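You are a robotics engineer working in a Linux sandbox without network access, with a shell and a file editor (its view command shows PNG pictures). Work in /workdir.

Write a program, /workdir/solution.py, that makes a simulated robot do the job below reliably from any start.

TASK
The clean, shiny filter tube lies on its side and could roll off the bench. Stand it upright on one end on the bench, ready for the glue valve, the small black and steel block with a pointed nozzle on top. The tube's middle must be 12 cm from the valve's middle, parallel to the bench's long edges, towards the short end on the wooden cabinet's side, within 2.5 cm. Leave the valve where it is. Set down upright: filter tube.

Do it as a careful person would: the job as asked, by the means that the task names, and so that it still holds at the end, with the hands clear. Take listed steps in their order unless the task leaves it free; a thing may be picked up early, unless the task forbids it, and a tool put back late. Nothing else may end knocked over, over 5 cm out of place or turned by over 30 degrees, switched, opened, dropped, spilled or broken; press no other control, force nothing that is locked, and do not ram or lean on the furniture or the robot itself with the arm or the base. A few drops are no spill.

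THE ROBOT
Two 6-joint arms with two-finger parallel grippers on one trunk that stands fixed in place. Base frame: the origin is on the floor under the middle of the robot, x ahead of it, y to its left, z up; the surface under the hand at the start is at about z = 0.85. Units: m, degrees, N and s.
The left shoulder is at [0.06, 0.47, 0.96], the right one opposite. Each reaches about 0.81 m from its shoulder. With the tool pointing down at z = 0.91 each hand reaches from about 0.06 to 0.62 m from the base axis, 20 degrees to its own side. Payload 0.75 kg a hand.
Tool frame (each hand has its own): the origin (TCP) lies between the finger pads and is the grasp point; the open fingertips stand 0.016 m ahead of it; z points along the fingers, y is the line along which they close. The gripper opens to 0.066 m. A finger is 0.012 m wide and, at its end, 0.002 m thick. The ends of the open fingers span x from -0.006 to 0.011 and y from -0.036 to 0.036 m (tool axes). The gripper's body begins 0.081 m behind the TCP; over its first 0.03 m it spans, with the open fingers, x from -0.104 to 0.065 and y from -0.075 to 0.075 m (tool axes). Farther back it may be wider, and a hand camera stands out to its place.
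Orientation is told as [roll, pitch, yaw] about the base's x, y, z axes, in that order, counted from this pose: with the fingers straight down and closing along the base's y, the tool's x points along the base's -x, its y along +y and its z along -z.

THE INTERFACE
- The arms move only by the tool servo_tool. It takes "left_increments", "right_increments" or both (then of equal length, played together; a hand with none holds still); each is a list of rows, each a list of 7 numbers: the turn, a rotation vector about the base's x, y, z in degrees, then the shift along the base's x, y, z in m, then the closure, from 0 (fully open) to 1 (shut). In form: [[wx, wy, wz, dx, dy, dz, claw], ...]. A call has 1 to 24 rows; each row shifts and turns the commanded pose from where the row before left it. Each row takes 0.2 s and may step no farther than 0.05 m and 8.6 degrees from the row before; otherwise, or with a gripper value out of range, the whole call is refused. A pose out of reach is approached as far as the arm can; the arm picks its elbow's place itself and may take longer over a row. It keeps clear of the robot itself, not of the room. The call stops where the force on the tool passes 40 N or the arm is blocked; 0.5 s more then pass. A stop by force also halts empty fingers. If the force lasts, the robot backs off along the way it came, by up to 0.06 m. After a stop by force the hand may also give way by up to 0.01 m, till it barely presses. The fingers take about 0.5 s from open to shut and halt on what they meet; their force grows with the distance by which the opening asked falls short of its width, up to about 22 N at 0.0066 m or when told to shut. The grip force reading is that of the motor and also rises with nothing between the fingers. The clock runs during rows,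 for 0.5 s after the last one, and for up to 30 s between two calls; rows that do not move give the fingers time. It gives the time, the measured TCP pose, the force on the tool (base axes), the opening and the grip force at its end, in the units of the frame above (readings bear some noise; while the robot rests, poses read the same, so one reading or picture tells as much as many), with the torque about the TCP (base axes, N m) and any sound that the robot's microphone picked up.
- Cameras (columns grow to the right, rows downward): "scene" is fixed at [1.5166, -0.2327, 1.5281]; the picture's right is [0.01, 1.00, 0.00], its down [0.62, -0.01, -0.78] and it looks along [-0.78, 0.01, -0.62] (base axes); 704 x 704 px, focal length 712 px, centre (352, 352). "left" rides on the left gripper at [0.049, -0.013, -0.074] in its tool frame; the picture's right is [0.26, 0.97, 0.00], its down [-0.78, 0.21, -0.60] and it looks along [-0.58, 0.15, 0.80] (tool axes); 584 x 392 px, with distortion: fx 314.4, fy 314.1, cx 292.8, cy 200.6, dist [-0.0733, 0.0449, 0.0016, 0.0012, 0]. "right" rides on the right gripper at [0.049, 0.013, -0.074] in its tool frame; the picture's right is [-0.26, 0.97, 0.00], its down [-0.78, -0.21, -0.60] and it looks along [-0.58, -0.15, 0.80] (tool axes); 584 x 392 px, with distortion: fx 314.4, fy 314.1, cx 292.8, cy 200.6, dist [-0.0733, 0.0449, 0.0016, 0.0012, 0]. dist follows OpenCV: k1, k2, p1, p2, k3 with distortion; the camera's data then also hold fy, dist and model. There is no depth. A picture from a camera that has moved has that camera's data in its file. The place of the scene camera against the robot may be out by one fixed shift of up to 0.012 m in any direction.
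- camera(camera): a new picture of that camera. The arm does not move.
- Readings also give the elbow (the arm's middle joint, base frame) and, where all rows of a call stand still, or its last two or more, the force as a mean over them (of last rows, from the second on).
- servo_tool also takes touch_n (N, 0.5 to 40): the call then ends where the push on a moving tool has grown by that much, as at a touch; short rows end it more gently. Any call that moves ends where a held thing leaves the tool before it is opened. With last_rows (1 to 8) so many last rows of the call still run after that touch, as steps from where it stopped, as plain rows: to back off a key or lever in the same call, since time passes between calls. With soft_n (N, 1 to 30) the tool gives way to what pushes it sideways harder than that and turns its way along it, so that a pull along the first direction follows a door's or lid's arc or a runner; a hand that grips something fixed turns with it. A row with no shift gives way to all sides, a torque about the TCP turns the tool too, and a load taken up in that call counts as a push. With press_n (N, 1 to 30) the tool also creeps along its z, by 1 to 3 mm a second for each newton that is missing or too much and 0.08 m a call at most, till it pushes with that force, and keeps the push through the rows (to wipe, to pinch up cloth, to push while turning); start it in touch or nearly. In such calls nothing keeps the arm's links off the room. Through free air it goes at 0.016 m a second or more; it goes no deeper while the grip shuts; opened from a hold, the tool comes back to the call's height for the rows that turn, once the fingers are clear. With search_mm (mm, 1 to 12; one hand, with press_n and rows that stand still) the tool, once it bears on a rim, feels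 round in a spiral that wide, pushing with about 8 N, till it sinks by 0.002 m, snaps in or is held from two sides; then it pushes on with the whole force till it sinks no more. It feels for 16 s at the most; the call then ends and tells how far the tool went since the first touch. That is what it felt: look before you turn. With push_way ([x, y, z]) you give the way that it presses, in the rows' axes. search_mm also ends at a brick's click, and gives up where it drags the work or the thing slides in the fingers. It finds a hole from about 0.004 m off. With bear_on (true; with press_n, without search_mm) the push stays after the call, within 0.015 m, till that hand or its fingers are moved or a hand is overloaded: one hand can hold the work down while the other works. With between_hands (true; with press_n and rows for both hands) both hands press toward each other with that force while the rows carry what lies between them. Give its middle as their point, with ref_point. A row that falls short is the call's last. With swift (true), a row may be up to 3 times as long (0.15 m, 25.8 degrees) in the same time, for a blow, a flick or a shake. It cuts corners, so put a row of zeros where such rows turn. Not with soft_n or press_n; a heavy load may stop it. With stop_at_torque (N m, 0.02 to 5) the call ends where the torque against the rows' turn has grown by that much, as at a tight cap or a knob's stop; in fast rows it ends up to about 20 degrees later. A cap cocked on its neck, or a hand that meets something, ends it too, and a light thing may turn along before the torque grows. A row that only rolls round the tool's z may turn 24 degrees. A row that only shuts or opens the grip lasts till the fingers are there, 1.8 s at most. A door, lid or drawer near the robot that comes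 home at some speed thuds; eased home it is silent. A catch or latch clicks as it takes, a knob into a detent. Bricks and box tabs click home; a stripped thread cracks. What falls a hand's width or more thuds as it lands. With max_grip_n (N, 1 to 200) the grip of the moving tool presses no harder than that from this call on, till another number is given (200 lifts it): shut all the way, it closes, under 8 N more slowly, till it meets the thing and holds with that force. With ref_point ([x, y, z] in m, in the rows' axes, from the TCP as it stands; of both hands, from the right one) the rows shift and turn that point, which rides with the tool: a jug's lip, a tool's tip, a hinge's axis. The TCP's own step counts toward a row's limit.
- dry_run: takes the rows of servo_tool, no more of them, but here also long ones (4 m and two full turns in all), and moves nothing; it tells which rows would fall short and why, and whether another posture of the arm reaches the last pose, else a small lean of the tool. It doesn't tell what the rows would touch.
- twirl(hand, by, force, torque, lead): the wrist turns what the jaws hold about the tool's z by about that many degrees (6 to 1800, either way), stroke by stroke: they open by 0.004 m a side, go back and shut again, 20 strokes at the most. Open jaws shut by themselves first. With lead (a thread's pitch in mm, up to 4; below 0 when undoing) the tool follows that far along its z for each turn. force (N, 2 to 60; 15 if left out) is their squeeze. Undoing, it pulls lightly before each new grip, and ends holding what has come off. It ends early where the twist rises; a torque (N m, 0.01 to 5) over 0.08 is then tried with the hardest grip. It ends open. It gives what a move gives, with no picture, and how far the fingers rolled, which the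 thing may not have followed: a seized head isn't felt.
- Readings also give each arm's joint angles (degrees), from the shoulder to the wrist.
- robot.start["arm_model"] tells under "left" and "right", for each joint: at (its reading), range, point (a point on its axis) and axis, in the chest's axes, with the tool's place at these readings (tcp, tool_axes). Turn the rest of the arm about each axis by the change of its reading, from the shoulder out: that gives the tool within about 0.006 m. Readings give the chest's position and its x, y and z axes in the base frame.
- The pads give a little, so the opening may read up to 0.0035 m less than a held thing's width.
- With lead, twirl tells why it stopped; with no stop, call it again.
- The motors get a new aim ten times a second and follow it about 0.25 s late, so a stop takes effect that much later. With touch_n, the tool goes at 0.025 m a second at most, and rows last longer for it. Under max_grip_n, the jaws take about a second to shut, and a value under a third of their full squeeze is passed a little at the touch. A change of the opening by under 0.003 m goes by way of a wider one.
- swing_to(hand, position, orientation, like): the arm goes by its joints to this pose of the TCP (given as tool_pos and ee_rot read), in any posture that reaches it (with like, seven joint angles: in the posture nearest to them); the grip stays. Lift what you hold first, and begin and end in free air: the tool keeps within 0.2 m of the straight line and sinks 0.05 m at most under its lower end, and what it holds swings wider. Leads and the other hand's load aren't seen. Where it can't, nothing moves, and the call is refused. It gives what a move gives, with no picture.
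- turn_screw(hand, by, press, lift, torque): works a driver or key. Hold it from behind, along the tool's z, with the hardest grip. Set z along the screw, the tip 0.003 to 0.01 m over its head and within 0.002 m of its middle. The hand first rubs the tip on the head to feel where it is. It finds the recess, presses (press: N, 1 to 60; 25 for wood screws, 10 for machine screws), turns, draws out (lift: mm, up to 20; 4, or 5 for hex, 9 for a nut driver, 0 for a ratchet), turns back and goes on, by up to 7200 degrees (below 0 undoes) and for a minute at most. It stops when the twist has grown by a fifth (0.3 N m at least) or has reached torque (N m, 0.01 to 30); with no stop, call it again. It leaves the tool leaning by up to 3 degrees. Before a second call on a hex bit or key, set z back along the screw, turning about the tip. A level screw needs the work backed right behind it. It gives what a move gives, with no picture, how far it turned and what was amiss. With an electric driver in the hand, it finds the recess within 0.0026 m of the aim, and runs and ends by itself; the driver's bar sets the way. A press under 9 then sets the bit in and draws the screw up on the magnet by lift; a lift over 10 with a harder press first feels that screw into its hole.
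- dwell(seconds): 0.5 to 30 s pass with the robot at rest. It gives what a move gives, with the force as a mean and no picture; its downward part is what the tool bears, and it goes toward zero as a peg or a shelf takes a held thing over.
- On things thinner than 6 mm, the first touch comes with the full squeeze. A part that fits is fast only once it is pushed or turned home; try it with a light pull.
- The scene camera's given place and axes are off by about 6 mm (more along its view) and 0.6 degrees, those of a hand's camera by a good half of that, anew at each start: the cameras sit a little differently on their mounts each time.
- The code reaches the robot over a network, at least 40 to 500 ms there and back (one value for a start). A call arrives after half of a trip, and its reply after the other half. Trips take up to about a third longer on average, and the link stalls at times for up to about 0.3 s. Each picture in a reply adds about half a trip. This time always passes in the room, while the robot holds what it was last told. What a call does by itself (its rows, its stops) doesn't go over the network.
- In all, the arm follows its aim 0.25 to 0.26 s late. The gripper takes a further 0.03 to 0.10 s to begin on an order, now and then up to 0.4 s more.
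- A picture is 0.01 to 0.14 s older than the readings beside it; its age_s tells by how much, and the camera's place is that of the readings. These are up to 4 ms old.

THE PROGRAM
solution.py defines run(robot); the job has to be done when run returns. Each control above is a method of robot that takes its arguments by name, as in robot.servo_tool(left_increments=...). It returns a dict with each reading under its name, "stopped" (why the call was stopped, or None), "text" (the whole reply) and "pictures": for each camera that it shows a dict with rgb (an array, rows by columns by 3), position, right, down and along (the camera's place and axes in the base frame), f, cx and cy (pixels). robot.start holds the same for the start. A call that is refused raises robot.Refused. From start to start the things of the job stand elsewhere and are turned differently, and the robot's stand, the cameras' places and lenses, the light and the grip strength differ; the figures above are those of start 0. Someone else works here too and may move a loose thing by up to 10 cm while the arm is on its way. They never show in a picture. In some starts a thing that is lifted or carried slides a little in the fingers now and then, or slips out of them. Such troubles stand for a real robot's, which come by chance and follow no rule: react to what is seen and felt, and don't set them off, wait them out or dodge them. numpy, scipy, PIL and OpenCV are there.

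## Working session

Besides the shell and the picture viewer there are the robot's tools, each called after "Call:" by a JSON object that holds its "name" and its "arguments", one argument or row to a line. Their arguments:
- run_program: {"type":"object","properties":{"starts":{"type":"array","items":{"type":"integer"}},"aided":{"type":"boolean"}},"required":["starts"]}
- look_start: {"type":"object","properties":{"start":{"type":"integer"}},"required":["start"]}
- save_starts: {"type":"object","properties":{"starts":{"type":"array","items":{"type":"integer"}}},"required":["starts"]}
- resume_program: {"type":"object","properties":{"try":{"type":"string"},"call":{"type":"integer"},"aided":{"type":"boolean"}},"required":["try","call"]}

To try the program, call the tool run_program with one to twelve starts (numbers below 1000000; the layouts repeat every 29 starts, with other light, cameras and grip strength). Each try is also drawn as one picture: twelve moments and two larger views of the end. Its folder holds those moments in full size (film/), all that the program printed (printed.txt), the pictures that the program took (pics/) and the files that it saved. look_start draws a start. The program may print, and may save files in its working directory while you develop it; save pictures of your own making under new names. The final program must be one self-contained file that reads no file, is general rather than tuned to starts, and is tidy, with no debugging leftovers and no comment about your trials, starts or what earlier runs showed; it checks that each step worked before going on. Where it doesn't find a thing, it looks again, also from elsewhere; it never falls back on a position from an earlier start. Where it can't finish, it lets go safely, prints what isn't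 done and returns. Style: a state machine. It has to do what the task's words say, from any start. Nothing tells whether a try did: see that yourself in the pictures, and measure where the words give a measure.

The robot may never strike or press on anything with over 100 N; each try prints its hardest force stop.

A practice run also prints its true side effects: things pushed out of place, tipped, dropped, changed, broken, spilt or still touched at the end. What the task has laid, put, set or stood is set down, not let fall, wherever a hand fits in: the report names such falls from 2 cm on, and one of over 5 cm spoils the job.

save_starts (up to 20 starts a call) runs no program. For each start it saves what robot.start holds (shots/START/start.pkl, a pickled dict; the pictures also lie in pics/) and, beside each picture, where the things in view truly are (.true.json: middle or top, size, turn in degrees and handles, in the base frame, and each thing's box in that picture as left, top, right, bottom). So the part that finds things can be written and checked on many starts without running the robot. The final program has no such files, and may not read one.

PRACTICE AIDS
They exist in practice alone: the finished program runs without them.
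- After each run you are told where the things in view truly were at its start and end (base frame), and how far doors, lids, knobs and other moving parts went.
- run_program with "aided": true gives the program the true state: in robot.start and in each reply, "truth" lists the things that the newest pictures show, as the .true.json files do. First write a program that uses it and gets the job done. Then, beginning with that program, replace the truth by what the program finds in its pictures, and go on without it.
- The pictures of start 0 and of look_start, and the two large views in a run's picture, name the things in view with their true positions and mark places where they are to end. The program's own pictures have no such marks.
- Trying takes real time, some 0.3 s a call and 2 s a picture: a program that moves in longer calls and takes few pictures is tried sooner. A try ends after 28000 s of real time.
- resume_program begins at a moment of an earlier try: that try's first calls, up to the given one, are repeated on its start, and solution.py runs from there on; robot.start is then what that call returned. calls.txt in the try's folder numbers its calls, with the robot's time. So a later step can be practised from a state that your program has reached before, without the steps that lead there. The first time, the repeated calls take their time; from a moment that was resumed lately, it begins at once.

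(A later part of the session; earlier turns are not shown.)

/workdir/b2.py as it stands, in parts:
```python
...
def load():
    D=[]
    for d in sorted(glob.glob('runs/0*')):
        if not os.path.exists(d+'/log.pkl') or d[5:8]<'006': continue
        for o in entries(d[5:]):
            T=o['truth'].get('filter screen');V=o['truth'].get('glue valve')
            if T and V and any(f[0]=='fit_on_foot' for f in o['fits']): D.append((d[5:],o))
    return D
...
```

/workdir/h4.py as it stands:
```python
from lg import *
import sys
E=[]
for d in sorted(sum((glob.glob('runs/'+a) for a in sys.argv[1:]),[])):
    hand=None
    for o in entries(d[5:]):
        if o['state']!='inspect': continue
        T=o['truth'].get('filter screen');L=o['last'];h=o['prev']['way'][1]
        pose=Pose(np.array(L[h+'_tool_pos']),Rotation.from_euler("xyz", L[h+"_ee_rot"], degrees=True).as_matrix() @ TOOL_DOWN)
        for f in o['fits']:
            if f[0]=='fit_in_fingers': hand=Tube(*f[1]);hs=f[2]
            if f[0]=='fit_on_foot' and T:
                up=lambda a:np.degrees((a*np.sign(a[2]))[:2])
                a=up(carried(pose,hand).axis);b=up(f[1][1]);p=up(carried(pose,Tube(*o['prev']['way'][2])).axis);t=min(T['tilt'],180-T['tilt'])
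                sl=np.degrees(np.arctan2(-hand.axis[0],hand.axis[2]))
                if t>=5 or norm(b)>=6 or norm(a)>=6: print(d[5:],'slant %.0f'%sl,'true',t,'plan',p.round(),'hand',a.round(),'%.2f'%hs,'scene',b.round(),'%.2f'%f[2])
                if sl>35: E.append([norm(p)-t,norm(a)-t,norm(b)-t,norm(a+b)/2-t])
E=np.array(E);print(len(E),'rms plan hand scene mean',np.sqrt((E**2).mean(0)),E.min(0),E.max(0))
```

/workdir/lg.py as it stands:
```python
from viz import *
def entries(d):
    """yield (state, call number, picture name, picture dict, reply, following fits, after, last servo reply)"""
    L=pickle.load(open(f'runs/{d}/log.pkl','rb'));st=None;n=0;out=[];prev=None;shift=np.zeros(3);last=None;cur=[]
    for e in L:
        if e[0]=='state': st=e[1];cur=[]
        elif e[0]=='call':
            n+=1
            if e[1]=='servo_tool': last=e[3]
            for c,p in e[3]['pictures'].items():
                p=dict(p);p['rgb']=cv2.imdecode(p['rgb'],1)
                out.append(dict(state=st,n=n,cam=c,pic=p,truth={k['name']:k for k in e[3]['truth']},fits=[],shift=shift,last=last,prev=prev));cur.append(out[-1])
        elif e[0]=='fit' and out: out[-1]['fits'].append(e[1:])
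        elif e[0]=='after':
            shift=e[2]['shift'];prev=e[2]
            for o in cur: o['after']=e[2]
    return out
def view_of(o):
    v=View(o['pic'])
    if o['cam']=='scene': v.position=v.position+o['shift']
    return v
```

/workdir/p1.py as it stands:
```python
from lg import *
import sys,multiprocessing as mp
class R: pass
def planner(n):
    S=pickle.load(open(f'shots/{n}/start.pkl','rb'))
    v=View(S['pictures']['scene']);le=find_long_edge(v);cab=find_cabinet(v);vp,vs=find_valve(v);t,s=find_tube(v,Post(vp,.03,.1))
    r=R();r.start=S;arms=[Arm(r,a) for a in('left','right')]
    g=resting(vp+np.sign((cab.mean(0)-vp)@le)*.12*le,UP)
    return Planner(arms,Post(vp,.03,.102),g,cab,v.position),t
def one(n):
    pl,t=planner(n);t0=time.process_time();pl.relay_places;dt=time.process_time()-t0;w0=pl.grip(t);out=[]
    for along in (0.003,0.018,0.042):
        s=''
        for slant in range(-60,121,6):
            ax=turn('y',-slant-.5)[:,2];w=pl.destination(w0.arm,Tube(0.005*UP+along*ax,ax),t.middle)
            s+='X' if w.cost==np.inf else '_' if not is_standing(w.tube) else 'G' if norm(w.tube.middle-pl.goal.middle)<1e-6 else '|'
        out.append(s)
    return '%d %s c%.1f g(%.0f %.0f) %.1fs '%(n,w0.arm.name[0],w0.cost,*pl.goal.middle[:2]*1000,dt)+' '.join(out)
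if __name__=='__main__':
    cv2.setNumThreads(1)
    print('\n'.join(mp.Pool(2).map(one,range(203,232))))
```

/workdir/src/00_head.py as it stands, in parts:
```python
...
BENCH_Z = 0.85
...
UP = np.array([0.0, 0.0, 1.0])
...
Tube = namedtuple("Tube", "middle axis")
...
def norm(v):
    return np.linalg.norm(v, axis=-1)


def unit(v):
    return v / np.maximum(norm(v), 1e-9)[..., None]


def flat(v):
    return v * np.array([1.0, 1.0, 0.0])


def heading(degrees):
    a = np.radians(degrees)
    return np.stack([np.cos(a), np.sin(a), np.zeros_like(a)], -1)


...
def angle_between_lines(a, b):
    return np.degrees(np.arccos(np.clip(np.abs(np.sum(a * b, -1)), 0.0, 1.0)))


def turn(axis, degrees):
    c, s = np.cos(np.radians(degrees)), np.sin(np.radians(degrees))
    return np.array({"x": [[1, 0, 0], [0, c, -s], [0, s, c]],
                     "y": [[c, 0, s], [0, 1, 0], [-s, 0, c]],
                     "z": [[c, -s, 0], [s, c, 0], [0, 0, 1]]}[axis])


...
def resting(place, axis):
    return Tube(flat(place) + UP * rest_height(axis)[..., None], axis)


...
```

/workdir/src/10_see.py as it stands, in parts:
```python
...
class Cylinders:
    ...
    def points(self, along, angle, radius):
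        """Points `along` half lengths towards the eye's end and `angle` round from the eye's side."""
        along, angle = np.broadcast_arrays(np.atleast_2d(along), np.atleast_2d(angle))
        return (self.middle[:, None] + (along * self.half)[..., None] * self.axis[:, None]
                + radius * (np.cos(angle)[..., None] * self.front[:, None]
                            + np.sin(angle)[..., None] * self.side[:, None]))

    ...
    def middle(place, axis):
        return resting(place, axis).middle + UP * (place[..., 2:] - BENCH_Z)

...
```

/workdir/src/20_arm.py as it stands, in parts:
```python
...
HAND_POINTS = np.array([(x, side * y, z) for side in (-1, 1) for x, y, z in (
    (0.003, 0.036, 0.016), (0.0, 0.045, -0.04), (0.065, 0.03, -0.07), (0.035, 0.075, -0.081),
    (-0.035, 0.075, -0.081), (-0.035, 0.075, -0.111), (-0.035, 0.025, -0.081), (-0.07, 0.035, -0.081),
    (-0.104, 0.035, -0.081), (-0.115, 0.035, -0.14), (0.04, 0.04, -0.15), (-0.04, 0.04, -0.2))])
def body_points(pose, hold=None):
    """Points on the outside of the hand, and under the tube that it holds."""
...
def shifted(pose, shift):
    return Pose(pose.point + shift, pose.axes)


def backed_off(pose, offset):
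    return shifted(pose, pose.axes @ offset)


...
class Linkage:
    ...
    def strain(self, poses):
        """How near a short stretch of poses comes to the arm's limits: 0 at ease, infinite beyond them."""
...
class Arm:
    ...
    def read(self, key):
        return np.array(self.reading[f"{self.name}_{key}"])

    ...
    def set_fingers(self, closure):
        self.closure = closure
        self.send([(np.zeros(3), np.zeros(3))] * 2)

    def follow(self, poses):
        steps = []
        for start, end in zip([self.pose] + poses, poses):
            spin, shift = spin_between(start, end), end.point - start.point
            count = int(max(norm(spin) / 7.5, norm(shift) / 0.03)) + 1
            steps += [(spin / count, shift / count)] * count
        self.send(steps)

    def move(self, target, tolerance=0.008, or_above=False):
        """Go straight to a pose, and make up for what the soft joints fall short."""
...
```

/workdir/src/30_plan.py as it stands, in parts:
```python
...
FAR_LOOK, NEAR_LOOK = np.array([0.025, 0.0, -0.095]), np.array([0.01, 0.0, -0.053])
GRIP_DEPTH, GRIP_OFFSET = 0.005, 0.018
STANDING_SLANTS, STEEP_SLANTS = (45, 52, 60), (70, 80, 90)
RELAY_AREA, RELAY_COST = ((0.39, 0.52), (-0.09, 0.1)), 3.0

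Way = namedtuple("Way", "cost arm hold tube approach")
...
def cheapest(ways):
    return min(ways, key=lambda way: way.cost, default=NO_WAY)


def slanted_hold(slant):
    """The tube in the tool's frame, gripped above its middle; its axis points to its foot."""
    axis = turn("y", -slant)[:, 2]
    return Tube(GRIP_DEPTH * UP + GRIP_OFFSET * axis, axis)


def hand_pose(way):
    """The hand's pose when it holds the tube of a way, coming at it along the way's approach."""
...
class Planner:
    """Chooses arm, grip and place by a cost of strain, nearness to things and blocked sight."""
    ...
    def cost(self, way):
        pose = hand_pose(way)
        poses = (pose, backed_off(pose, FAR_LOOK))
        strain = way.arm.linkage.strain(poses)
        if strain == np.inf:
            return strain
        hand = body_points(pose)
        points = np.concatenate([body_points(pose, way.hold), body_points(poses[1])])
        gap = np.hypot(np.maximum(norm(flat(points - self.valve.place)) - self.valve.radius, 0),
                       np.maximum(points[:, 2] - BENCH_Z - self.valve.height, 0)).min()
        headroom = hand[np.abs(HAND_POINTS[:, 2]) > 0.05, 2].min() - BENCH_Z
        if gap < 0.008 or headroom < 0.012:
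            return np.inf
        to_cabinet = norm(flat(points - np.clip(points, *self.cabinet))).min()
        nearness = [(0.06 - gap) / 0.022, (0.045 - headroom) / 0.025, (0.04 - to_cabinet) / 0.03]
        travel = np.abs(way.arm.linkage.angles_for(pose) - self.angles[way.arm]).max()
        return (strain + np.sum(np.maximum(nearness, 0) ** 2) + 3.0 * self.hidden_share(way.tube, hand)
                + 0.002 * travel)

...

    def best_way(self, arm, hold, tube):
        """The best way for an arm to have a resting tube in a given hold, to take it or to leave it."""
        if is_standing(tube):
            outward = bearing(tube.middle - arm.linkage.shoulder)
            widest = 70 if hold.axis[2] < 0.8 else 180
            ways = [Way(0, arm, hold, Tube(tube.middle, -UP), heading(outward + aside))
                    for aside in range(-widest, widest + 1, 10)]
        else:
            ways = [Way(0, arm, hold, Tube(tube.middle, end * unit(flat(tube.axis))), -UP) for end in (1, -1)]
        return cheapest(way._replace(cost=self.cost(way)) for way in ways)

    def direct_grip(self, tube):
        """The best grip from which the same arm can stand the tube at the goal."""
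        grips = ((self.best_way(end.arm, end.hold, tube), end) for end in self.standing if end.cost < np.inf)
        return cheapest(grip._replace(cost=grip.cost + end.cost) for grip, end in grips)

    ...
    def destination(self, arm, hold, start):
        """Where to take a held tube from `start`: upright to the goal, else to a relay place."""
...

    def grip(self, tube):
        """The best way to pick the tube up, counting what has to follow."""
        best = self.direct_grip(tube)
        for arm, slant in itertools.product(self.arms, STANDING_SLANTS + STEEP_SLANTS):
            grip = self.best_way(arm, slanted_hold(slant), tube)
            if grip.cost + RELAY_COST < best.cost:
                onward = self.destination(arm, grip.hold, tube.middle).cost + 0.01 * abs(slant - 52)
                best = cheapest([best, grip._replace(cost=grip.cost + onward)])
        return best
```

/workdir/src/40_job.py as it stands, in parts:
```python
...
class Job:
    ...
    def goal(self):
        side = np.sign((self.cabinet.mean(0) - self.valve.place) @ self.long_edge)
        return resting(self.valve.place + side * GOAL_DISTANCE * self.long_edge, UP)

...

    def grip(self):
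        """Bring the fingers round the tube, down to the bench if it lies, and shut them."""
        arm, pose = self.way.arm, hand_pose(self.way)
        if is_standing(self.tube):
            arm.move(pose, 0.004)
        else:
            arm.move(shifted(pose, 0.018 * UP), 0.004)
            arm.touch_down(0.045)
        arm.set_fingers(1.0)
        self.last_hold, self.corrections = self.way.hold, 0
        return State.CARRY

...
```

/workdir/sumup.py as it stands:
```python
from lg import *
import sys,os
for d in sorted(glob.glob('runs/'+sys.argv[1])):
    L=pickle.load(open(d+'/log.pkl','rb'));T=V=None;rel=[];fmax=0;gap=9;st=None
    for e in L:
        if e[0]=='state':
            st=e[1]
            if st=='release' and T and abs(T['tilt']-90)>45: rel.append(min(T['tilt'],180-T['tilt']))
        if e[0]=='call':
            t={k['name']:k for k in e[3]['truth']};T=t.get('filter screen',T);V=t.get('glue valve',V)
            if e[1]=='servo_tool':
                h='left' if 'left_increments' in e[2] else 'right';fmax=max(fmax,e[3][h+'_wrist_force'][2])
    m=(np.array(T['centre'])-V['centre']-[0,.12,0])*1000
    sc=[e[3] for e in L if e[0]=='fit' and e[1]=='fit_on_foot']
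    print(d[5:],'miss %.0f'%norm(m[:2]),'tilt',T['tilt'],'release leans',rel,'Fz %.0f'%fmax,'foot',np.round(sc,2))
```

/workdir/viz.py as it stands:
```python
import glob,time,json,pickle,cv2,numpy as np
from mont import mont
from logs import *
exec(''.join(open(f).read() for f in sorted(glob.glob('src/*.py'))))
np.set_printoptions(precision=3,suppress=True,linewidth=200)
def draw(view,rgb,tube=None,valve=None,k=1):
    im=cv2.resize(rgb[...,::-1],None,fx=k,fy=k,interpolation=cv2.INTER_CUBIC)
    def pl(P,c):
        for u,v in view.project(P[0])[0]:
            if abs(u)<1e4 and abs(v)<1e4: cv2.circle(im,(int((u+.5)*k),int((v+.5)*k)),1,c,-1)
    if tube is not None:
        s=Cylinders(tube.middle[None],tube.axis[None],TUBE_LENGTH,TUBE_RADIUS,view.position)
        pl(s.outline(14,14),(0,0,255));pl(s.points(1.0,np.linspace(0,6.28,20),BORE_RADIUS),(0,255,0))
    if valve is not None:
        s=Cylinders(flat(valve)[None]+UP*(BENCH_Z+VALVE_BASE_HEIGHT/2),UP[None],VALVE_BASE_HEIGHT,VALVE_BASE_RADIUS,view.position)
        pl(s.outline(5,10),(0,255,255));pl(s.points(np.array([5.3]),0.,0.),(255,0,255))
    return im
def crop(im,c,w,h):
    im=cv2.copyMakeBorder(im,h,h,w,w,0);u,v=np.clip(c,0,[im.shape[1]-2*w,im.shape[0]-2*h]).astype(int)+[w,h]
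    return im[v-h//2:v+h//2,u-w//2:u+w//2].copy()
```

```bash
cd /workdir; python sumup.py '021*'; python h4.py '021*'
```

```text
021_start204 miss 6 tilt 0 release leans [3] Fz 18 foot [0.58 0.56]
021_start206 miss 9 tilt 0 release leans [3, 0] Fz 15 foot [0.59]
021_start210 miss 10 tilt 0 release leans [1, 1] Fz 18 foot [0.6  0.65]
021_start213 miss 9 tilt 0 release leans [4] Fz 21 foot [0.86 0.78]
021_start219 miss 10 tilt 0 release leans [1, 1] Fz 14 foot [0.7]
021_start220 miss 5 tilt 180 release leans [4, 3] Fz 17 foot [0.83 0.87]
021_start226 miss 4 tilt 0 release leans [4, 1] Fz 19 foot [0.8  0.81]
021_start230 miss 9 tilt 0 release leans [2, 3] Fz 15 foot [0.73 0.76]
021_start213 slant 53 true 7 plan [-0. -2.] hand [ 6. -5.] 0.84 scene [ 5. -6.] 0.86
14 rms plan hand scene mean [1.389 0.993 1.827 0.961] [-4.563 -1.865 -2.765 -1.051] [1.183 1.73  3.603 2.367]
```

```bash
cd /workdir; cat > p2.py <<'EOF'
from p1 import *
def hold(slant,off):
    ax=turn('y',-slant)[:,2];return Tube(GRIP_DEPTH*UP+off*ax,ax)
def one(n):
    pl,t=planner(n);rnd=np.random.default_rng(n);res=[]
    for k in range(60):
        a=rnd.uniform(0,360);r=rnd.uniform(0,0.05)
        tube=resting(pl.goal.middle+0.065*heading(a)+r*heading(a+rnd.choice([-90,90])),heading(a+rnd.normal()*20))
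        ends=tube.middle+np.linspace(-.057,.057,7)[:,None]*tube.axis
        if norm(flat(ends-pl.valve.place)).min()<0.036: continue
        f=lambda S,O:min(pl.best_way(arm,hold(s,o),tube).cost for arm in pl.arms for s in S for o in O)<np.inf
        S=STANDING_SLANTS+STEEP_SLANTS
        res.append([f(S,[.018]),f(S,[.018,.04]),f(S+(40,),[.018,.04]),f(S+(40,),[-0.02,0,.018,.04])])
    return n,pl.goal.middle[:2].round(2),np.mean(res,0)
if __name__=='__main__':
    cv2.setNumThreads(1)
    R=mp.Pool(2).map(one,range(203,232))
    for r in R:
        if r[2][0]<.95: print(*r)
    print(np.mean([r[2] for r in R],0))
EOF
python p2.py; python -c "
from p1 import *
pl,t=planner(206);l=pl.arms[0].linkage;print(l.upper,l.fore,l.hand)"
```

```text
203 [ 0.53 -0.01] [0.648 0.815 0.852 0.87 ]
204 [0.48 0.07] [0.855 0.927 0.927 0.927]
205 [0.58 0.01] [0.491 0.604 0.66  0.66 ]
206 [0.59 0.04] [0.519 0.731 0.75  0.75 ]
207 [ 0.62 -0.1 ] [0.466 0.638 0.655 0.655]
208 [0.56 0.03] [0.685 0.704 0.722 0.722]
209 [0.53 0.01] [0.741 0.778 0.815 0.815]
210 [0.65 0.03] [0.373 0.441 0.441 0.441]
211 [0.46 0.1 ] [0.914 0.948 0.948 0.948]
212 [ 0.5  -0.03] [0.873 0.891 0.891 0.964]
213 [ 0.58 -0.16] [0.623 0.698 0.736 0.736]
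214 [ 0.61 -0.13] [0.407 0.63  0.685 0.741]
215 [ 0.58 -0.  ] [0.538 0.673 0.712 0.712]
216 [0.5  0.07] [0.789 0.842 0.877 0.877]
217 [ 0.62 -0.07] [0.321 0.393 0.411 0.411]
218 [ 0.54 -0.13] [0.755 0.816 0.816 0.878]
219 [0.6 0. ] [0.411 0.536 0.554 0.554]
220 [ 0.6  -0.03] [0.345 0.436 0.527 0.527]
221 [ 0.52 -0.07] [0.608 0.725 0.745 0.745]
222 [ 0.47 -0.11] [0.776 0.898 0.898 0.898]
223 [0.46 0.01] [0.906 0.906 0.925 0.943]
224 [0.47 0.07] [0.904 0.904 0.923 0.923]
225 [ 0.61 -0.12] [0.392 0.49  0.529 0.588]
226 [0.56 0.08] [0.636 0.764 0.782 0.782]
227 [0.55 0.02] [0.642 0.755 0.792 0.792]
228 [ 0.61 -0.13] [0.444 0.556 0.574 0.63 ]
229 [ 0.49 -0.  ] [0.887 0.925 0.943 0.962]
230 [ 0.52 -0.07] [0.667 0.772 0.825 0.895]
231 [ 0.62 -0.08] [0.44 0.62 0.64 0.64]
[0.623 0.718 0.743 0.758]
0.3058533635584215 0.30000461663114447 0.19981373826641652
```

```bash
cd /workdir; cat > p2.py <<'EOF'
from p1 import *
def hold(slant,off):
    ax=turn('y',-slant)[:,2];return Tube(GRIP_DEPTH*UP+off*ax,ax)
def feas(pl,way):
    pose=hand_pose(way);poses=(pose,backed_off(pose,FAR_LOOK))
    if way.arm.linkage.strain(poses)==np.inf: return False
    hand=body_points(pose);points=np.concatenate([hand,body_points(poses[1])])
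    gap=np.hypot(np.maximum(norm(flat(points-pl.valve.place))-pl.valve.radius,0),np.maximum(points[:,2]-BENCH_Z-pl.valve.height,0)).min()
    return gap>=.008 and hand[np.abs(HAND_POINTS[:,2])>.05,2].min()-BENCH_Z>=.012
def one(n):
    pl,t=planner(n);rnd=np.random.default_rng(n);res=[]
    for k in range(40):
        a=rnd.uniform(0,360);r=rnd.uniform(0,0.05)
        if sys.argv[1]=='goal': tube=resting(pl.goal.middle+0.065*heading(a)+r*heading(a+rnd.choice([-90,90])),heading(a+rnd.normal()*20))
        else: tube=resting(t.middle+rnd.uniform(.04,.1)*heading(a),heading(rnd.uniform(-60,60)))
        ends=tube.middle+np.linspace(-.057,.057,7)[:,None]*tube.axis
        if norm(flat(ends-pl.valve.place)).min()<0.036: continue
        side=np.cross(tube.axis,UP)
        f=lambda S,O,T:any(feas(pl,Way(0,arm,hold(s,o),Tube(tube.middle,e*tube.axis),-UP+np.tan(np.radians(t))*side)) for arm in pl.arms for s in S for o in O for e in(1,-1) for t in T)
        S=STANDING_SLANTS+STEEP_SLANTS
        res.append([f(S,[.018],[0]),f(S,[.018,.04],[0]),f(S,[.018],[0,-20,20]),f(S,[.018,.04],[0,-20,20]),f(S,[.018,.04],[0,-15,15,-30,30]),f(S,[-.02,.018,.04],[0,-15,15,-30,30])])
    return n,pl.goal.middle[:2].round(2),np.mean(res,0)
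if __name__=='__main__':
    cv2.setNumThreads(1)
    R=mp.Pool(2).map(one,range(203,232))
    print(np.mean([r[2] for r in R],0),np.min([r[2] for r in R],0))
EOF
python p2.py goal; python p2.py moved; python - <<'EOF'
from lg import *
import os
for d in sorted(glob.glob('runs/01[69]*')+glob.glob('runs/02*')+glob.glob('runs/00[789]*')):
    L=pickle.load(open(d+'/log.pkl','rb'));first=last=None
    for e in L:
        if e[0]=='state' and e[1]=='grip': break
        if e[0]=='call':
            T={k['name']:k for k in e[3]['truth']}.get('filter screen')
            if T: first=first or T;last=T
    if first and norm(np.array(first['centre'])-last['centre'])>.005: print(np.round((np.array(last['centre'])-first['centre'])[:2]*1000),round(last['yaw']-first['yaw']),end='; ')
EOF
```

```text
[0.617 0.718 0.785 0.852 0.916 0.93 ] [0.263 0.368 0.447 0.526 0.575 0.575]
[0.986 0.993 1.    1.    1.    1.   ] [0.9  0.95 1.   1.   1.   1.  ]
[51.  2.] 0; [-85.  -3.] 0; [25. 93.] 85; [-37.  36.] 167; [-14. -98.] 248; [-78.  15.] -7; [71. 69.] 58; [-68.  68.] 109; [ 96. -50.] 133; [ 86. -17.] 161; [-54.  41.] 158; [-61.  73.] -39; [-82.  32.] 159; [-7. 70.] -35; [-45.  43.] 254; 
```

```bash
cd /workdir; cp -r src src_v3; python - <<'EOF'
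def sub(f,a,b):
    s=open(f).read(); assert s.count(a)==1,(f,a,s.count(a)); open(f,'w').write(s.replace(a,b))
f='src/30_plan.py'
sub(f,"GRIP_DEPTH, GRIP_OFFSET = 0.005, 0.018\n","GRIP_DEPTH, GRIP_OFFSET, END_OFFSET = 0.005, 0.018, 0.038\n")
sub(f,"STANDING_SLANTS, STEEP_SLANTS = (45, 52, 60), (70, 80, 90)\n","STANDING_SLANTS, STEEP_SLANTS, SIDE_TILTS = (45, 52, 60), (70, 80, 90), (0, 14, -14, 26, -26)\n")
sub(f,'''def slanted_hold(slant):''','''def slanted_hold(slant, offset=GRIP_OFFSET):''')
sub(f,"GRIP_DEPTH * UP + GRIP_OFFSET * axis, axis)","GRIP_DEPTH * UP + offset * axis, axis)")
sub(f,'''        hand = body_points(pose)
        points = np.concatenate([body_points(pose, way.hold), body_points(poses[1])])
        gap = np.hypot(np.maximum(norm(flat(points - self.valve.place)) - self.valve.radius, 0),
                       np.maximum(points[:, 2] - BENCH_Z - self.valve.height, 0)).min()
        headroom = hand[np.abs(HAND_POINTS[:, 2]) > 0.05, 2].min() - BENCH_Z
        if gap < 0.008 or headroom < 0.012:
            return np.inf
''','''        hand = body_points(pose)
        points = np.concatenate([body_points(poses[1]), body_points(pose, way.hold)])
        gaps = np.hypot(np.maximum(norm(flat(points - self.valve.place)) - self.valve.radius, 0),
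                        np.maximum(points[:, 2] - BENCH_Z - self.valve.height, 0))
        headroom = hand[np.abs(HAND_POINTS[:, 2]) > 0.05, 2].min() - BENCH_Z
        if gaps[:2 * len(hand)].min() < 0.008 or headroom < 0.012:
            return np.inf
''')
sub(f,"(0.06 - gap) / 0.022","(0.06 - gaps.min()) / 0.022")
sub(f,"def best_way(self, arm, hold, tube):","def best_way(self, arm, hold, tube, tilt=0):")
sub(f,'''            ways = [Way(0, arm, hold, Tube(tube.middle, end * unit(flat(tube.axis))), -UP) for end in (1, -1)]
''','''            axis = unit(flat(tube.axis))
            approach = Rotation.from_rotvec(tilt * axis, degrees=True).apply(-UP)
            ways = [Way(0, arm, hold, Tube(tube.middle, end * axis), approach) for end in (1, -1)]
''')
s=open(f).read()
i=s.index('    def grip(self')
s=s[:i]+'''    def grip(self, tube):
        """The best way to pick the tube up, counting what has to follow.

        Grips near its end, or tilted to its side, are less firm and are kept for tubes that are hard to reach.
        """
        best = self.direct_grip(tube)
        for tilt, offset, arm, slant in itertools.product(SIDE_TILTS, (GRIP_OFFSET, END_OFFSET), self.arms,
                                                          STANDING_SLANTS + STEEP_SLANTS):
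            grip = self.best_way(arm, slanted_hold(slant, offset), tube, tilt)
            cost = grip.cost + 0.01 * abs(slant - 52) + 0.35 * abs(tilt) + 4.0 * (offset == END_OFFSET)
            if cost + RELAY_COST < best.cost:
                onward = self.destination(arm, grip.hold, tube.middle)
                best = cheapest([best, grip._replace(cost=cost + onward.cost)])
        return best
'''
open(f,'w').write(s)
f='src/40_job.py'
sub(f,'''        """Bring the fingers round the tube, down to the bench if it lies, and shut them."""''','''        """Bring the fingers round the tube, down to the bench if it lies, and shut them.

        A tilted hand narrows its fingers first, so that the lower one lets it sink far enough.
        """''')
sub(f,'''            arm.move(shifted(pose, 0.018 * UP), 0.004)
''','''            arm.move(shifted(pose, 0.018 * UP), 0.004)
            if angle_between_lines(self.way.approach, UP) > 5:
                arm.set_fingers(0.35)
''')
EOF
cat > tw_far.py <<'EOF'


def TWEAK(job):
    # first lay the tube somewhere hard to reach, where only the fallback grips get at it
    rnd = np.random.default_rng(int(job.robot.start['left_tool_pos'][0] * 1e5))
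    dest, done = Planner.destination, []
    def carry_far(self, arm, hold, start):
        if done:
            return dest(self, arm, hold, start)
        for _ in range(3000):
            a = rnd.uniform(0, 360)
            tube = resting(self.goal.middle + rnd.uniform(0.03, 0.12) * heading(a), heading(rnd.uniform(0, 180)))
            way = cheapest(self.best_way(arm, hold, tube, t) for t in (20, -20, 30, -30))
            if way.cost < 9 and all(self.best_way(b, slanted_hold(s), tube).cost == np.inf for b in self.arms for s in (45, 52, 60, 70, 80, 90)):
                return way
        print('no far place'); return dest(self, arm, hold, start)
    carry = job.carry
    def g():
        if done: return carry()
        Planner.destination = carry_far
        try:
            r = carry()
        finally:
            Planner.destination = dest
        done.append(1)
        return r
    job.carry = g
EOF
./build.sh dev tw_far.py; python b7.py 200
```

```text
n tubescore valvescore tubeerr valveerr rel edge side cost bear dist
[[ 200.       0.59     0.692    3.628    1.133    1.085   -1.2      0.213    0.402 -179.518    0.997]
 [ 202.95     0.649    0.751    4.546    4.878    1.511   -1.       0.263    0.437 -174.508    1.009]
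 [ 229.5      0.87     0.855   14.904   12.711    4.037   -0.       0.428    0.824  139.284    1.155]
 [ 256.05     0.962    0.948   27.892   28.174    9.42     0.8      0.639    4.495  165.861    1.494]
 [ 259.       1.005    0.963   54.997   45.227   10.897    1.2      0.73     6.205  178.964    1.992]]
[ 202.      0.59    0.86    4.36    7.08    2.85   -0.      0.43    6.2  -106.32    1.16]
[210.     0.92   0.92  55.    45.23   9.83  -1.     0.36   1.39 140.22   1.15]
[220.     0.67   0.71   7.24   5.78   1.65   0.2    0.51   2.13 117.25   1.06]
[227.     0.68   0.69  32.05  22.37  10.9   -0.     0.44   0.47 120.66   1.09]
[ 237.      0.59    0.82   21.05   21.56    1.8     0.2     0.36    2.69 -102.48    1.12]
```

Call:
{"name": "run_program", "arguments": {
  "starts": [206,220,210,205,219,226,227,208],
  "aided": true
}}

```text
start 206: the program ran to its end; ended at 157 s after 123 calls; force stops 0; side effects: none; picture: runs/022_start206/film.png
truly, at the start (base frame, m): filter screen middle [0.493, 0.12, 0.864], turned -90.0 degrees; bench middle top [0.85, -0.13, 0.85], turned -90.0 degrees; glue valve nozzle middle [0.598, -0.086, 0.935], turned -90.0 degrees; glue valve middle [0.598, -0.085, 0.886], turned -90.0 degrees
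truly, at the end (base frame, m): filter screen middle [0.599, 0.029, 0.907], turned 94.0 degrees; bench middle top [0.85, -0.13, 0.85], turned -90.0 degrees
truly, parts that move: discs drawer slides from 0 (shut) to 190 (open) mm: 0 at the start, 0 to 0 on the way, 0 at the end; seals drawer slides from 0 (shut) to 190 (open) mm: 0 at the start, 0 to 0 on the way, 0 at the end; needle case lid turns from 0 (shut) to 170 (open) degrees: -0 at the start, -0 to -0 on the way, -0 at the end; needles drawer slides from 0 (shut) to 190 (open) mm: 0 at the start, 0 to 0 on the way, 0 at the end; needle case lid turns from 0 (shut) to 170 (open) degrees: -0 at the start, -0 to -0 on the way, -0 at the end; needle case lid turns from 0 (shut) to 170 (open) degrees: -0 at the start, -0 to -0 on the way, -0 at the end; nozzle case lid turns from 0 (shut) to 170 (open) degrees: -0 at the start, -0 to -0 on the way, -0 at the end
Done: the filter tube stands 3 mm from its place beside the valve.
surv plan appr alig grip carr set_ rele surv plan appr alig grip carr set_ insp carr set_ insp rele surv

start 220: the program ran to its end; ended at 168 s after 120 calls; force stops 0; side effects: none; picture: runs/022_start220/film.png
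truly, at the start (base frame, m): filter screen middle [0.493, 0.17, 0.864], turned -90.0 degrees; bench middle top [0.85, -0.08, 0.85], turned -90.0 degrees; glue valve nozzle middle [0.606, -0.159, 0.935], turned -90.0 degrees; glue valve middle [0.606, -0.158, 0.886], turned -90.0 degrees
truly, at the end (base frame, m): filter screen middle [0.609, -0.042, 0.907], turned -98.0 degrees; bench middle top [0.85, -0.08, 0.85], turned -90.0 degrees; parts scale tare button middle [0.574, -0.55, 0.869], slid to -0.0 (shut 0.0, open 0.002)
truly, parts that move: parts scale tare button slides from 0 (shut) to 2 (open) mm: -0 at the start, -0 to -0 on the way, -0 at the end; discs drawer slides from 0 (shut) to 190 (open) mm: 0 at the start, 0 to 0 on the way, 0 at the end; seals drawer slides from 0 (shut) to 190 (open) mm: 0 at the start, 0 to 0 on the way, 0 at the end; needles drawer slides from 0 (shut) to 190 (open) mm: 0 at the start, 0 to 0 on the way, 0 at the end; needle case lid turns from 0 (shut) to 170 (open) degrees: -0 at the start, -0 to -0 on the way, -0 at the end; needle case lid turns from 0 (shut) to 170 (open) degrees: -0 at the start, -0 to -0 on the way, -0 at the end; nozzle case lid turns from 0 (shut) to 170 (open) degrees: -0 at the start, -0 to -0 on the way, -0 at the end; returns drawer slides from 0 (shut) to 190 (open) mm: 0 at the start, 0 to 0 on the way, 0 at the end
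Done: the filter tube stands 5 mm from its place beside the valve.
surv plan appr plan appr alig grip carr set_ rele surv plan appr alig grip carr set_ insp carr set_ insp rele surv

start 210: the program ran to its end; ended at 189 s after 139 calls; force stops 2, the hardest at 40 N; side effects: none; picture: runs/022_start210/film.png
truly, at the start (base frame, m): filter screen middle [0.493, 0.12, 0.864], turned -90.0 degrees; bench middle top [0.85, -0.13, 0.85], turned -90.0 degrees; glue valve nozzle middle [0.621, -0.052, 0.935], turned -90.0 degrees; glue valve middle [0.621, -0.051, 0.886], turned -90.0 degrees
truly, at the end (base frame, m): filter screen middle [0.621, 0.071, 0.907], turned 69.0 degrees; bench middle top [0.85, -0.13, 0.85], turned -90.0 degrees
truly, parts that move: discs drawer slides from 0 (shut) to 190 (open) mm: 0 at the start, 0 to 0 on the way, 0 at the end; seals drawer slides from 0 (shut) to 190 (open) mm: 0 at the start, 0 to 0 on the way, 0 at the end; needle case lid turns from 0 (shut) to 170 (open) degrees: -0 at the start, -0 to -0 on the way, -0 at the end; screens drawer slides from 0 (shut) to 190 (open) mm: 0 at the start, 0 to 0 on the way, 0 at the end; coils drawer slides from 0 (shut) to 190 (open) mm: 0 at the start, 0 to 0 on the way, 0 at the end; nozzle case lid turns from 0 (shut) to 170 (open) degrees: -0 at the start, -0 to -0 on the way, -0 at the end; needle case lid turns from 0 (shut) to 170 (open) degrees: -0 at the start, -0 to -0 on the way, -0 at the end; needle case lid turns from 0 (shut) to 170 (open) degrees: -0 at the start, -0 to -0 on the way, -0 at the end
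Done: the filter tube stands 6 mm from its place beside the valve.
surv plan appr plan appr alig grip carr set_ rele surv plan appr alig grip carr !the left arm was stopped: stopped in row 23 (left hand): the force on the tool passed its  reco carr !the left arm was stopped: stopped in row 3 (left hand): the force on the tool passed its l reco carr set_ insp carr set_ insp rele surv

start 205: the program ran to its end; ended at 88 s after 67 calls; force stops 0; side effects: none; picture: runs/022_start205/film.png
truly, at the start (base frame, m): filter screen middle [0.443, 0.12, 0.864], turned -90.0 degrees; bench middle top [0.8, -0.13, 0.85], turned -90.0 degrees; glue valve nozzle middle [0.557, -0.108, 0.935], turned -90.0 degrees; glue valve middle [0.557, -0.107, 0.886], turned -90.0 degrees
truly, at the end (base frame, m): filter screen middle [0.55, -0.027, 0.865], turned -26.0 degrees; bench middle top [0.8, -0.13, 0.85], turned -90.0 degrees; parts scale tare button middle [0.524, -0.6, 0.869], slid to -0.0 (shut 0.0, open 0.002); glue valve nozzle middle [0.557, -0.108, 0.935], turned -90.0 degrees
truly, parts that move: parts scale tare button slides from 0 (shut) to 2 (open) mm: -0 at the start, -0 to -0 on the way, -0 at the end; discs drawer slides from 0 (shut) to 190 (open) mm: 0 at the start, 0 to 0 on the way, 0 at the end; seals drawer slides from 0 (shut) to 190 (open) mm: 0 at the start, 0 to 0 on the way, 0 at the end; needles drawer slides from 0 (shut) to 190 (open) mm: 0 at the start, 0 to 0 on the way, 0 at the end; needle case lid turns from 0 (shut) to 170 (open) degrees: -0 at the start, -0 to -0 on the way, -0 at the end; needle case lid turns from 0 (shut) to 170 (open) degrees: -0 at the start, -0 to -0 on the way, -0 at the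 end; needle case lid turns from 0 (shut) to 170 (open) degrees: -0 at the start, -0 to -0 on the way, -0 at the end; nozzle case lid turns from 0 (shut) to 170 (open) degrees: -0 at the start, -0 to -0 on the way, -0 at the end
Not done: the filter tube is not known to stand at its place beside the valve (the tube or its place is out of reach).
surv plan appr plan appr alig grip carr set_ rele surv plan !the tube or its place is out of reach reco surv plan !the tube or its place is out of reach reco surv plan !the tube or its place is out of reach reco surv plan !the tube or its place is out of reach reco surv plan !the tube or its place is out of reach reco surv plan !the tube or its place is out of reach reco surv plan !the tube or its place is out of reach reco surv plan !the tube or its place is out of reach reco surv plan !the tube or its place is out of reach reco surv plan !the tube or its place is out of reach reco surv plan !the tube or its place is out of reach reco surv plan !the tube or its place is out of reach reco surv plan !the tube or its place is out of reach reco surv plan !the tube or its place is out of reach reco surv plan !the tube or its place is out of reach reco surv plan !the tube or its place is out of reach reco surv plan !the tube or its place is out of reach reco surv plan !the tube or its place is out of reach reco surv plan !the tube or its place is out of reach reco surv plan !the tube or its place is out of reach reco surv plan !the tube or its place is out of reach reco surv plan !the tube or its place is out of reach reco surv plan !the tube or its place is out of reach reco surv plan !the tube or its place is out of reach give

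start 219: the program ran to its end; ended at 141 s after 140 calls; force stops 8, the hardest at 40 N; side effects: none; picture: runs/022_start219/film.png
truly, at the start (base frame, m): filter screen middle [0.443, 0.12, 0.864], turned -90.0 degrees; bench middle top [0.8, -0.13, 0.85], turned -90.0 degrees; glue valve nozzle middle [0.589, -0.126, 0.935], turned -90.0 degrees; glue valve middle [0.589, -0.125, 0.886], turned -90.0 degrees
truly, at the end (base frame, m): filter screen middle [0.589, -0.013, 0.907], turned 127.0 degrees; bench middle top [0.8, -0.13, 0.85], turned -90.0 degrees; parts scale tare button middle [0.524, -0.6, 0.869], slid to -0.0 (shut 0.0, open 0.002)
truly, parts that move: parts scale tare button slides from 0 (shut) to 2 (open) mm: -0 at the start, -0 to -0 on the way, -0 at the end; discs drawer slides from 0 (shut) to 190 (open) mm: 0 at the start, 0 to 0 on the way, 0 at the end; seals drawer slides from 0 (shut) to 190 (open) mm: 0 at the start, 0 to 0 on the way, 0 at the end; needle case lid turns from 0 (shut) to 170 (open) degrees: -0 at the start, -0 to -0 on the way, -0 at the end; needle case lid turns from 0 (shut) to 170 (open) degrees: -0 at the start, -0 to -0 on the way, -0 at the end; needle case lid turns from 0 (shut) to 170 (open) degrees: -0 at the start, -0 to -0 on the way, -0 at the end; nozzle case lid turns from 0 (shut) to 170 (open) degrees: -0 at the start, -0 to -0 on the way, -0 at the end; needle case lid turns from 0 (shut) to 170 (open) degrees: -0 at the start, -0 to -0 on the way, -0 at the end
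Done: the filter tube stands 5 mm from its place beside the valve.
surv plan appr plan appr alig grip carr set_ rele surv plan appr alig grip carr !the right arm was stopped: stopped in row 2 (right hand): the force on the tool passed its reco carr !the right arm was stopped: stopped in row 1 (right hand): the force on the tool passed its reco carr !the right arm was stopped: stopped in row 1 (right hand): the force on the tool passed its reco carr !the right arm was stopped: stopped in row 11 (right hand): the force on the tool passed it reco carr !the right arm was stopped: stopped in row 11 (right hand): the force on the tool passed it reco carr !the right arm was stopped: stopped in row 3 (right hand): the force on the tool passed its reco carr !the right arm was stopped: stopped in row 4 (right hand): the force on the tool passed its reco carr !the right arm was stopped: stopped in row 7 (right hand): the force on the tool passed its reco carr set_ insp carr set_ insp rele surv

start 226: the program ran to its end; ended at 127 s after 124 calls; force stops 0; side effects: none; picture: runs/022_start226/film.png
truly, at the start (base frame, m): filter screen middle [0.443, 0.17, 0.864], turned -90.0 degrees; bench middle top [0.8, -0.08, 0.85], turned -90.0 degrees; glue valve nozzle middle [0.576, -0.053, 0.935], turned -90.0 degrees; glue valve middle [0.576, -0.052, 0.886], turned -90.0 degrees
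truly, at the end (base frame, m): filter screen middle [0.584, 0.066, 0.907], turned -82.0 degrees; bench middle top [0.8, -0.08, 0.85], turned -90.0 degrees; parts scale tare button middle [0.524, -0.55, 0.869], slid to -0.0 (shut 0.0, open 0.002)
truly, parts that move: parts scale tare button slides from 0 (shut) to 2 (open) mm: -0 at the start, -0 to -0 on the way, -0 at the end; discs drawer slides from 0 (shut) to 190 (open) mm: 0 at the start, 0 to 0 on the way, 0 at the end; seals drawer slides from 0 (shut) to 190 (open) mm: 0 at the start, 0 to 0 on the way, 0 at the end; needle case lid turns from 0 (shut) to 170 (open) degrees: -0 at the start, -0 to -0 on the way, -0 at the end; needle case lid turns from 0 (shut) to 170 (open) degrees: -0 at the start, -0 to -0 on the way, -0 at the end; needle case lid turns from 0 (shut) to 170 (open) degrees: -0 at the start, -0 to -0 on the way, -0 at the end; nozzle case lid turns from 0 (shut) to 170 (open) degrees: -0 at the start, -0 to -0 on the way, -0 at the end; needle case lid turns from 0 (shut) to 170 (open) degrees: -0 at the start, -0 to -0 on the way, -0 at the end
Done: the filter tube stands 8 mm from its place beside the valve.
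surv plan appr plan appr alig grip carr set_ rele surv plan appr alig grip carr set_ insp carr set_ insp rele surv

start 227: the program ran to its end; ended at 181 s after 149 calls; force stops 0; side effects: none; picture: runs/022_start227/film.png
truly, at the start (base frame, m): filter screen middle [0.443, 0.17, 0.864], turned -90.0 degrees; bench middle top [0.8, -0.08, 0.85], turned -90.0 degrees; glue valve nozzle middle [0.545, -0.123, 0.935], turned -90.0 degrees; glue valve middle [0.545, -0.122, 0.886], turned -90.0 degrees
truly, at the end (base frame, m): filter screen middle [0.545, -0.006, 0.907], turned 152.0 degrees; bench middle top [0.8, -0.08, 0.85], turned -90.0 degrees; parts scale tare button middle [0.524, -0.55, 0.869], slid to -0.0 (shut 0.0, open 0.002); glue valve nozzle middle [0.546, -0.123, 0.935], turned -91.0 degrees; glue valve middle [0.546, -0.122, 0.886], turned -91.0 degrees
truly, parts that move: parts scale tare button slides from 0 (shut) to 2 (open) mm: -0 at the start, -0 to -0 on the way, -0 at the end; discs drawer slides from 0 (shut) to 190 (open) mm: 0 at the start, 0 to 0 on the way, 0 at the end; seals drawer slides from 0 (shut) to 190 (open) mm: 0 at the start, 0 to 0 on the way, 0 at the end; needle case lid turns from 0 (shut) to 170 (open) degrees: -0 at the start, -0 to -0 on the way, -0 at the end; needles drawer slides from 0 (shut) to 190 (open) mm: 0 at the start, 0 to 0 on the way, 0 at the end; needle case lid turns from 0 (shut) to 170 (open) degrees: -0 at the start, -0 to -0 on the way, -0 at the end; needle case lid turns from 0 (shut) to 170 (open) degrees: -0 at the start, -0 to -0 on the way, -0 at the end; needle case lid turns from 0 (shut) to 170 (open) degrees: -0 at the start, -0 to -0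 on the way, -0 at the end
Done: the filter tube stands 2 mm from its place beside the valve.
surv plan appr plan appr alig grip carr !the tube slid in the fingers reco carr set_ rele surv plan appr plan appr alig grip carr set_ insp carr set_ insp rele surv

start 208: the program ran to its end; ended at 100 s after 75 calls; force stops 0; side effects: none; picture: runs/022_start208/film.png
truly, at the start (base frame, m): filter screen middle [0.443, 0.12, 0.864], turned -90.0 degrees; bench middle top [0.8, -0.13, 0.85], turned -90.0 degrees; glue valve nozzle middle [0.561, -0.094, 0.935], turned -90.0 degrees; glue valve middle [0.561, -0.093, 0.886], turned -90.0 degrees
truly, at the end (base frame, m): filter screen middle [0.633, 0.046, 0.864], turned 115.0 degrees; bench middle top [0.8, -0.13, 0.85], turned -90.0 degrees; parts scale tare button middle [0.524, -0.6, 0.869], slid to -0.0 (shut 0.0, open 0.002)
truly, parts that move: parts scale tare button slides from 0 (shut) to 2 (open) mm: -0 at the start, -0 to -0 on the way, -0 at the end; discs drawer slides from 0 (shut) to 190 (open) mm: 0 at the start, 0 to 0 on the way, 0 at the end; seals drawer slides from 0 (shut) to 190 (open) mm: 0 at the start, 0 to 0 on the way, 0 at the end; needles drawer slides from 0 (shut) to 190 (open) mm: 0 at the start, 0 to 0 on the way, 0 at the end; needle case lid turns from 0 (shut) to 170 (open) degrees: -0 at the start, -0 to -0 on the way, -0 at the end; needle case lid turns from 0 (shut) to 170 (open) degrees: -0 at the start, -0 to -0 on the way, -0 at the end; needle case lid turns from 0 (shut) to 170 (open) degrees: -0 at the start, -0 to -0 on the way, -0 at the end; nozzle case lid turns from 0 (shut) to 170 (open) degrees: -0 at the start, -0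 to -0 on the way, -0 at the end
Not done: the filter tube is not known to stand at its place beside the valve (the tube or its place is out of reach).
surv plan appr plan appr plan appr plan appr alig grip carr set_ rele surv plan !the tube or its place is out of reach reco surv plan !the tube or its place is out of reach reco surv plan !the tube or its place is out of reach reco surv plan !the tube or its place is out of reach reco surv plan !the tube or its place is out of reach reco surv plan !the tube or its place is out of reach reco surv plan !the tube or its place is out of reach reco surv plan !the tube or its place is out of reach reco surv plan !the tube or its place is out of reach reco surv plan !the tube or its place is out of reach reco surv plan !the tube or its place is out of reach reco surv plan !the tube or its place is out of reach reco surv plan !the tube or its place is out of reach reco surv plan !the tube or its place is out of reach reco surv plan !the tube or its place is out of reach reco surv plan !the tube or its place is out of reach reco surv plan !the tube or its place is out of reach reco surv plan !the tube or its place is out of reach reco surv plan !the tube or its place is out of reach reco surv plan !the tube or its place is out of reach reco surv plan !the tube or its place is out of reach reco surv plan !the tube or its place is out of reach reco surv plan !the tube or its place is out of reach reco surv plan !the tube or its place is out of reach give
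```

```bash
cd /workdir; ls; wc -l src/*.py; cat build.sh
```

```text
b1.py
b10.py
b2.py
b3.py
b4.py
b5.py
b6.py
b7.py
b8.py
b9.py
build.sh
c1.py
dev.py
e1.py
e2.py
exp_common.py
f1.pkl
f1.py
f1_fit.py
f1_fit_old.py
f1m.py
h1.py
h2.py
h3.py
h4.py
h5.py
held.pkl
kin.py
lg.py
logs.py
m2.py
mont.py
p1.py
p2.py
pics
runs
shots
show.py
solution.py
src
src_v1
src_v2
src_v3
start0
sumup.py
t1.py
t10.py
t11.py
t12.py
t13.py
t14.py
t2.py
t20.py
t3.py
t4.py
t5.py
t6.py
t7.py
t8.py
t9.py
tab.py
tw_far.py
tw_giveup.py
tw_hand.py
tw_holds.py
tw_lean.py
tw_regrip.py
tw_search.py
tw_slack.py
tw_slide.py
v
viz.py
   82 src/00_head.py
  339 src/10_see.py
  211 src/20_arm.py
  121 src/30_plan.py
  317 src/40_job.py
 1070 total
#!/bin/bash
# build.sh [final] [extra]
cd /workdir
if [ "$1" = final ]; then cat src/*.py > solution.py; else cat src/*.py dev.py $2 > solution.py; fi
python -c "import ast;ast.parse(open('solution.py').read())"
```

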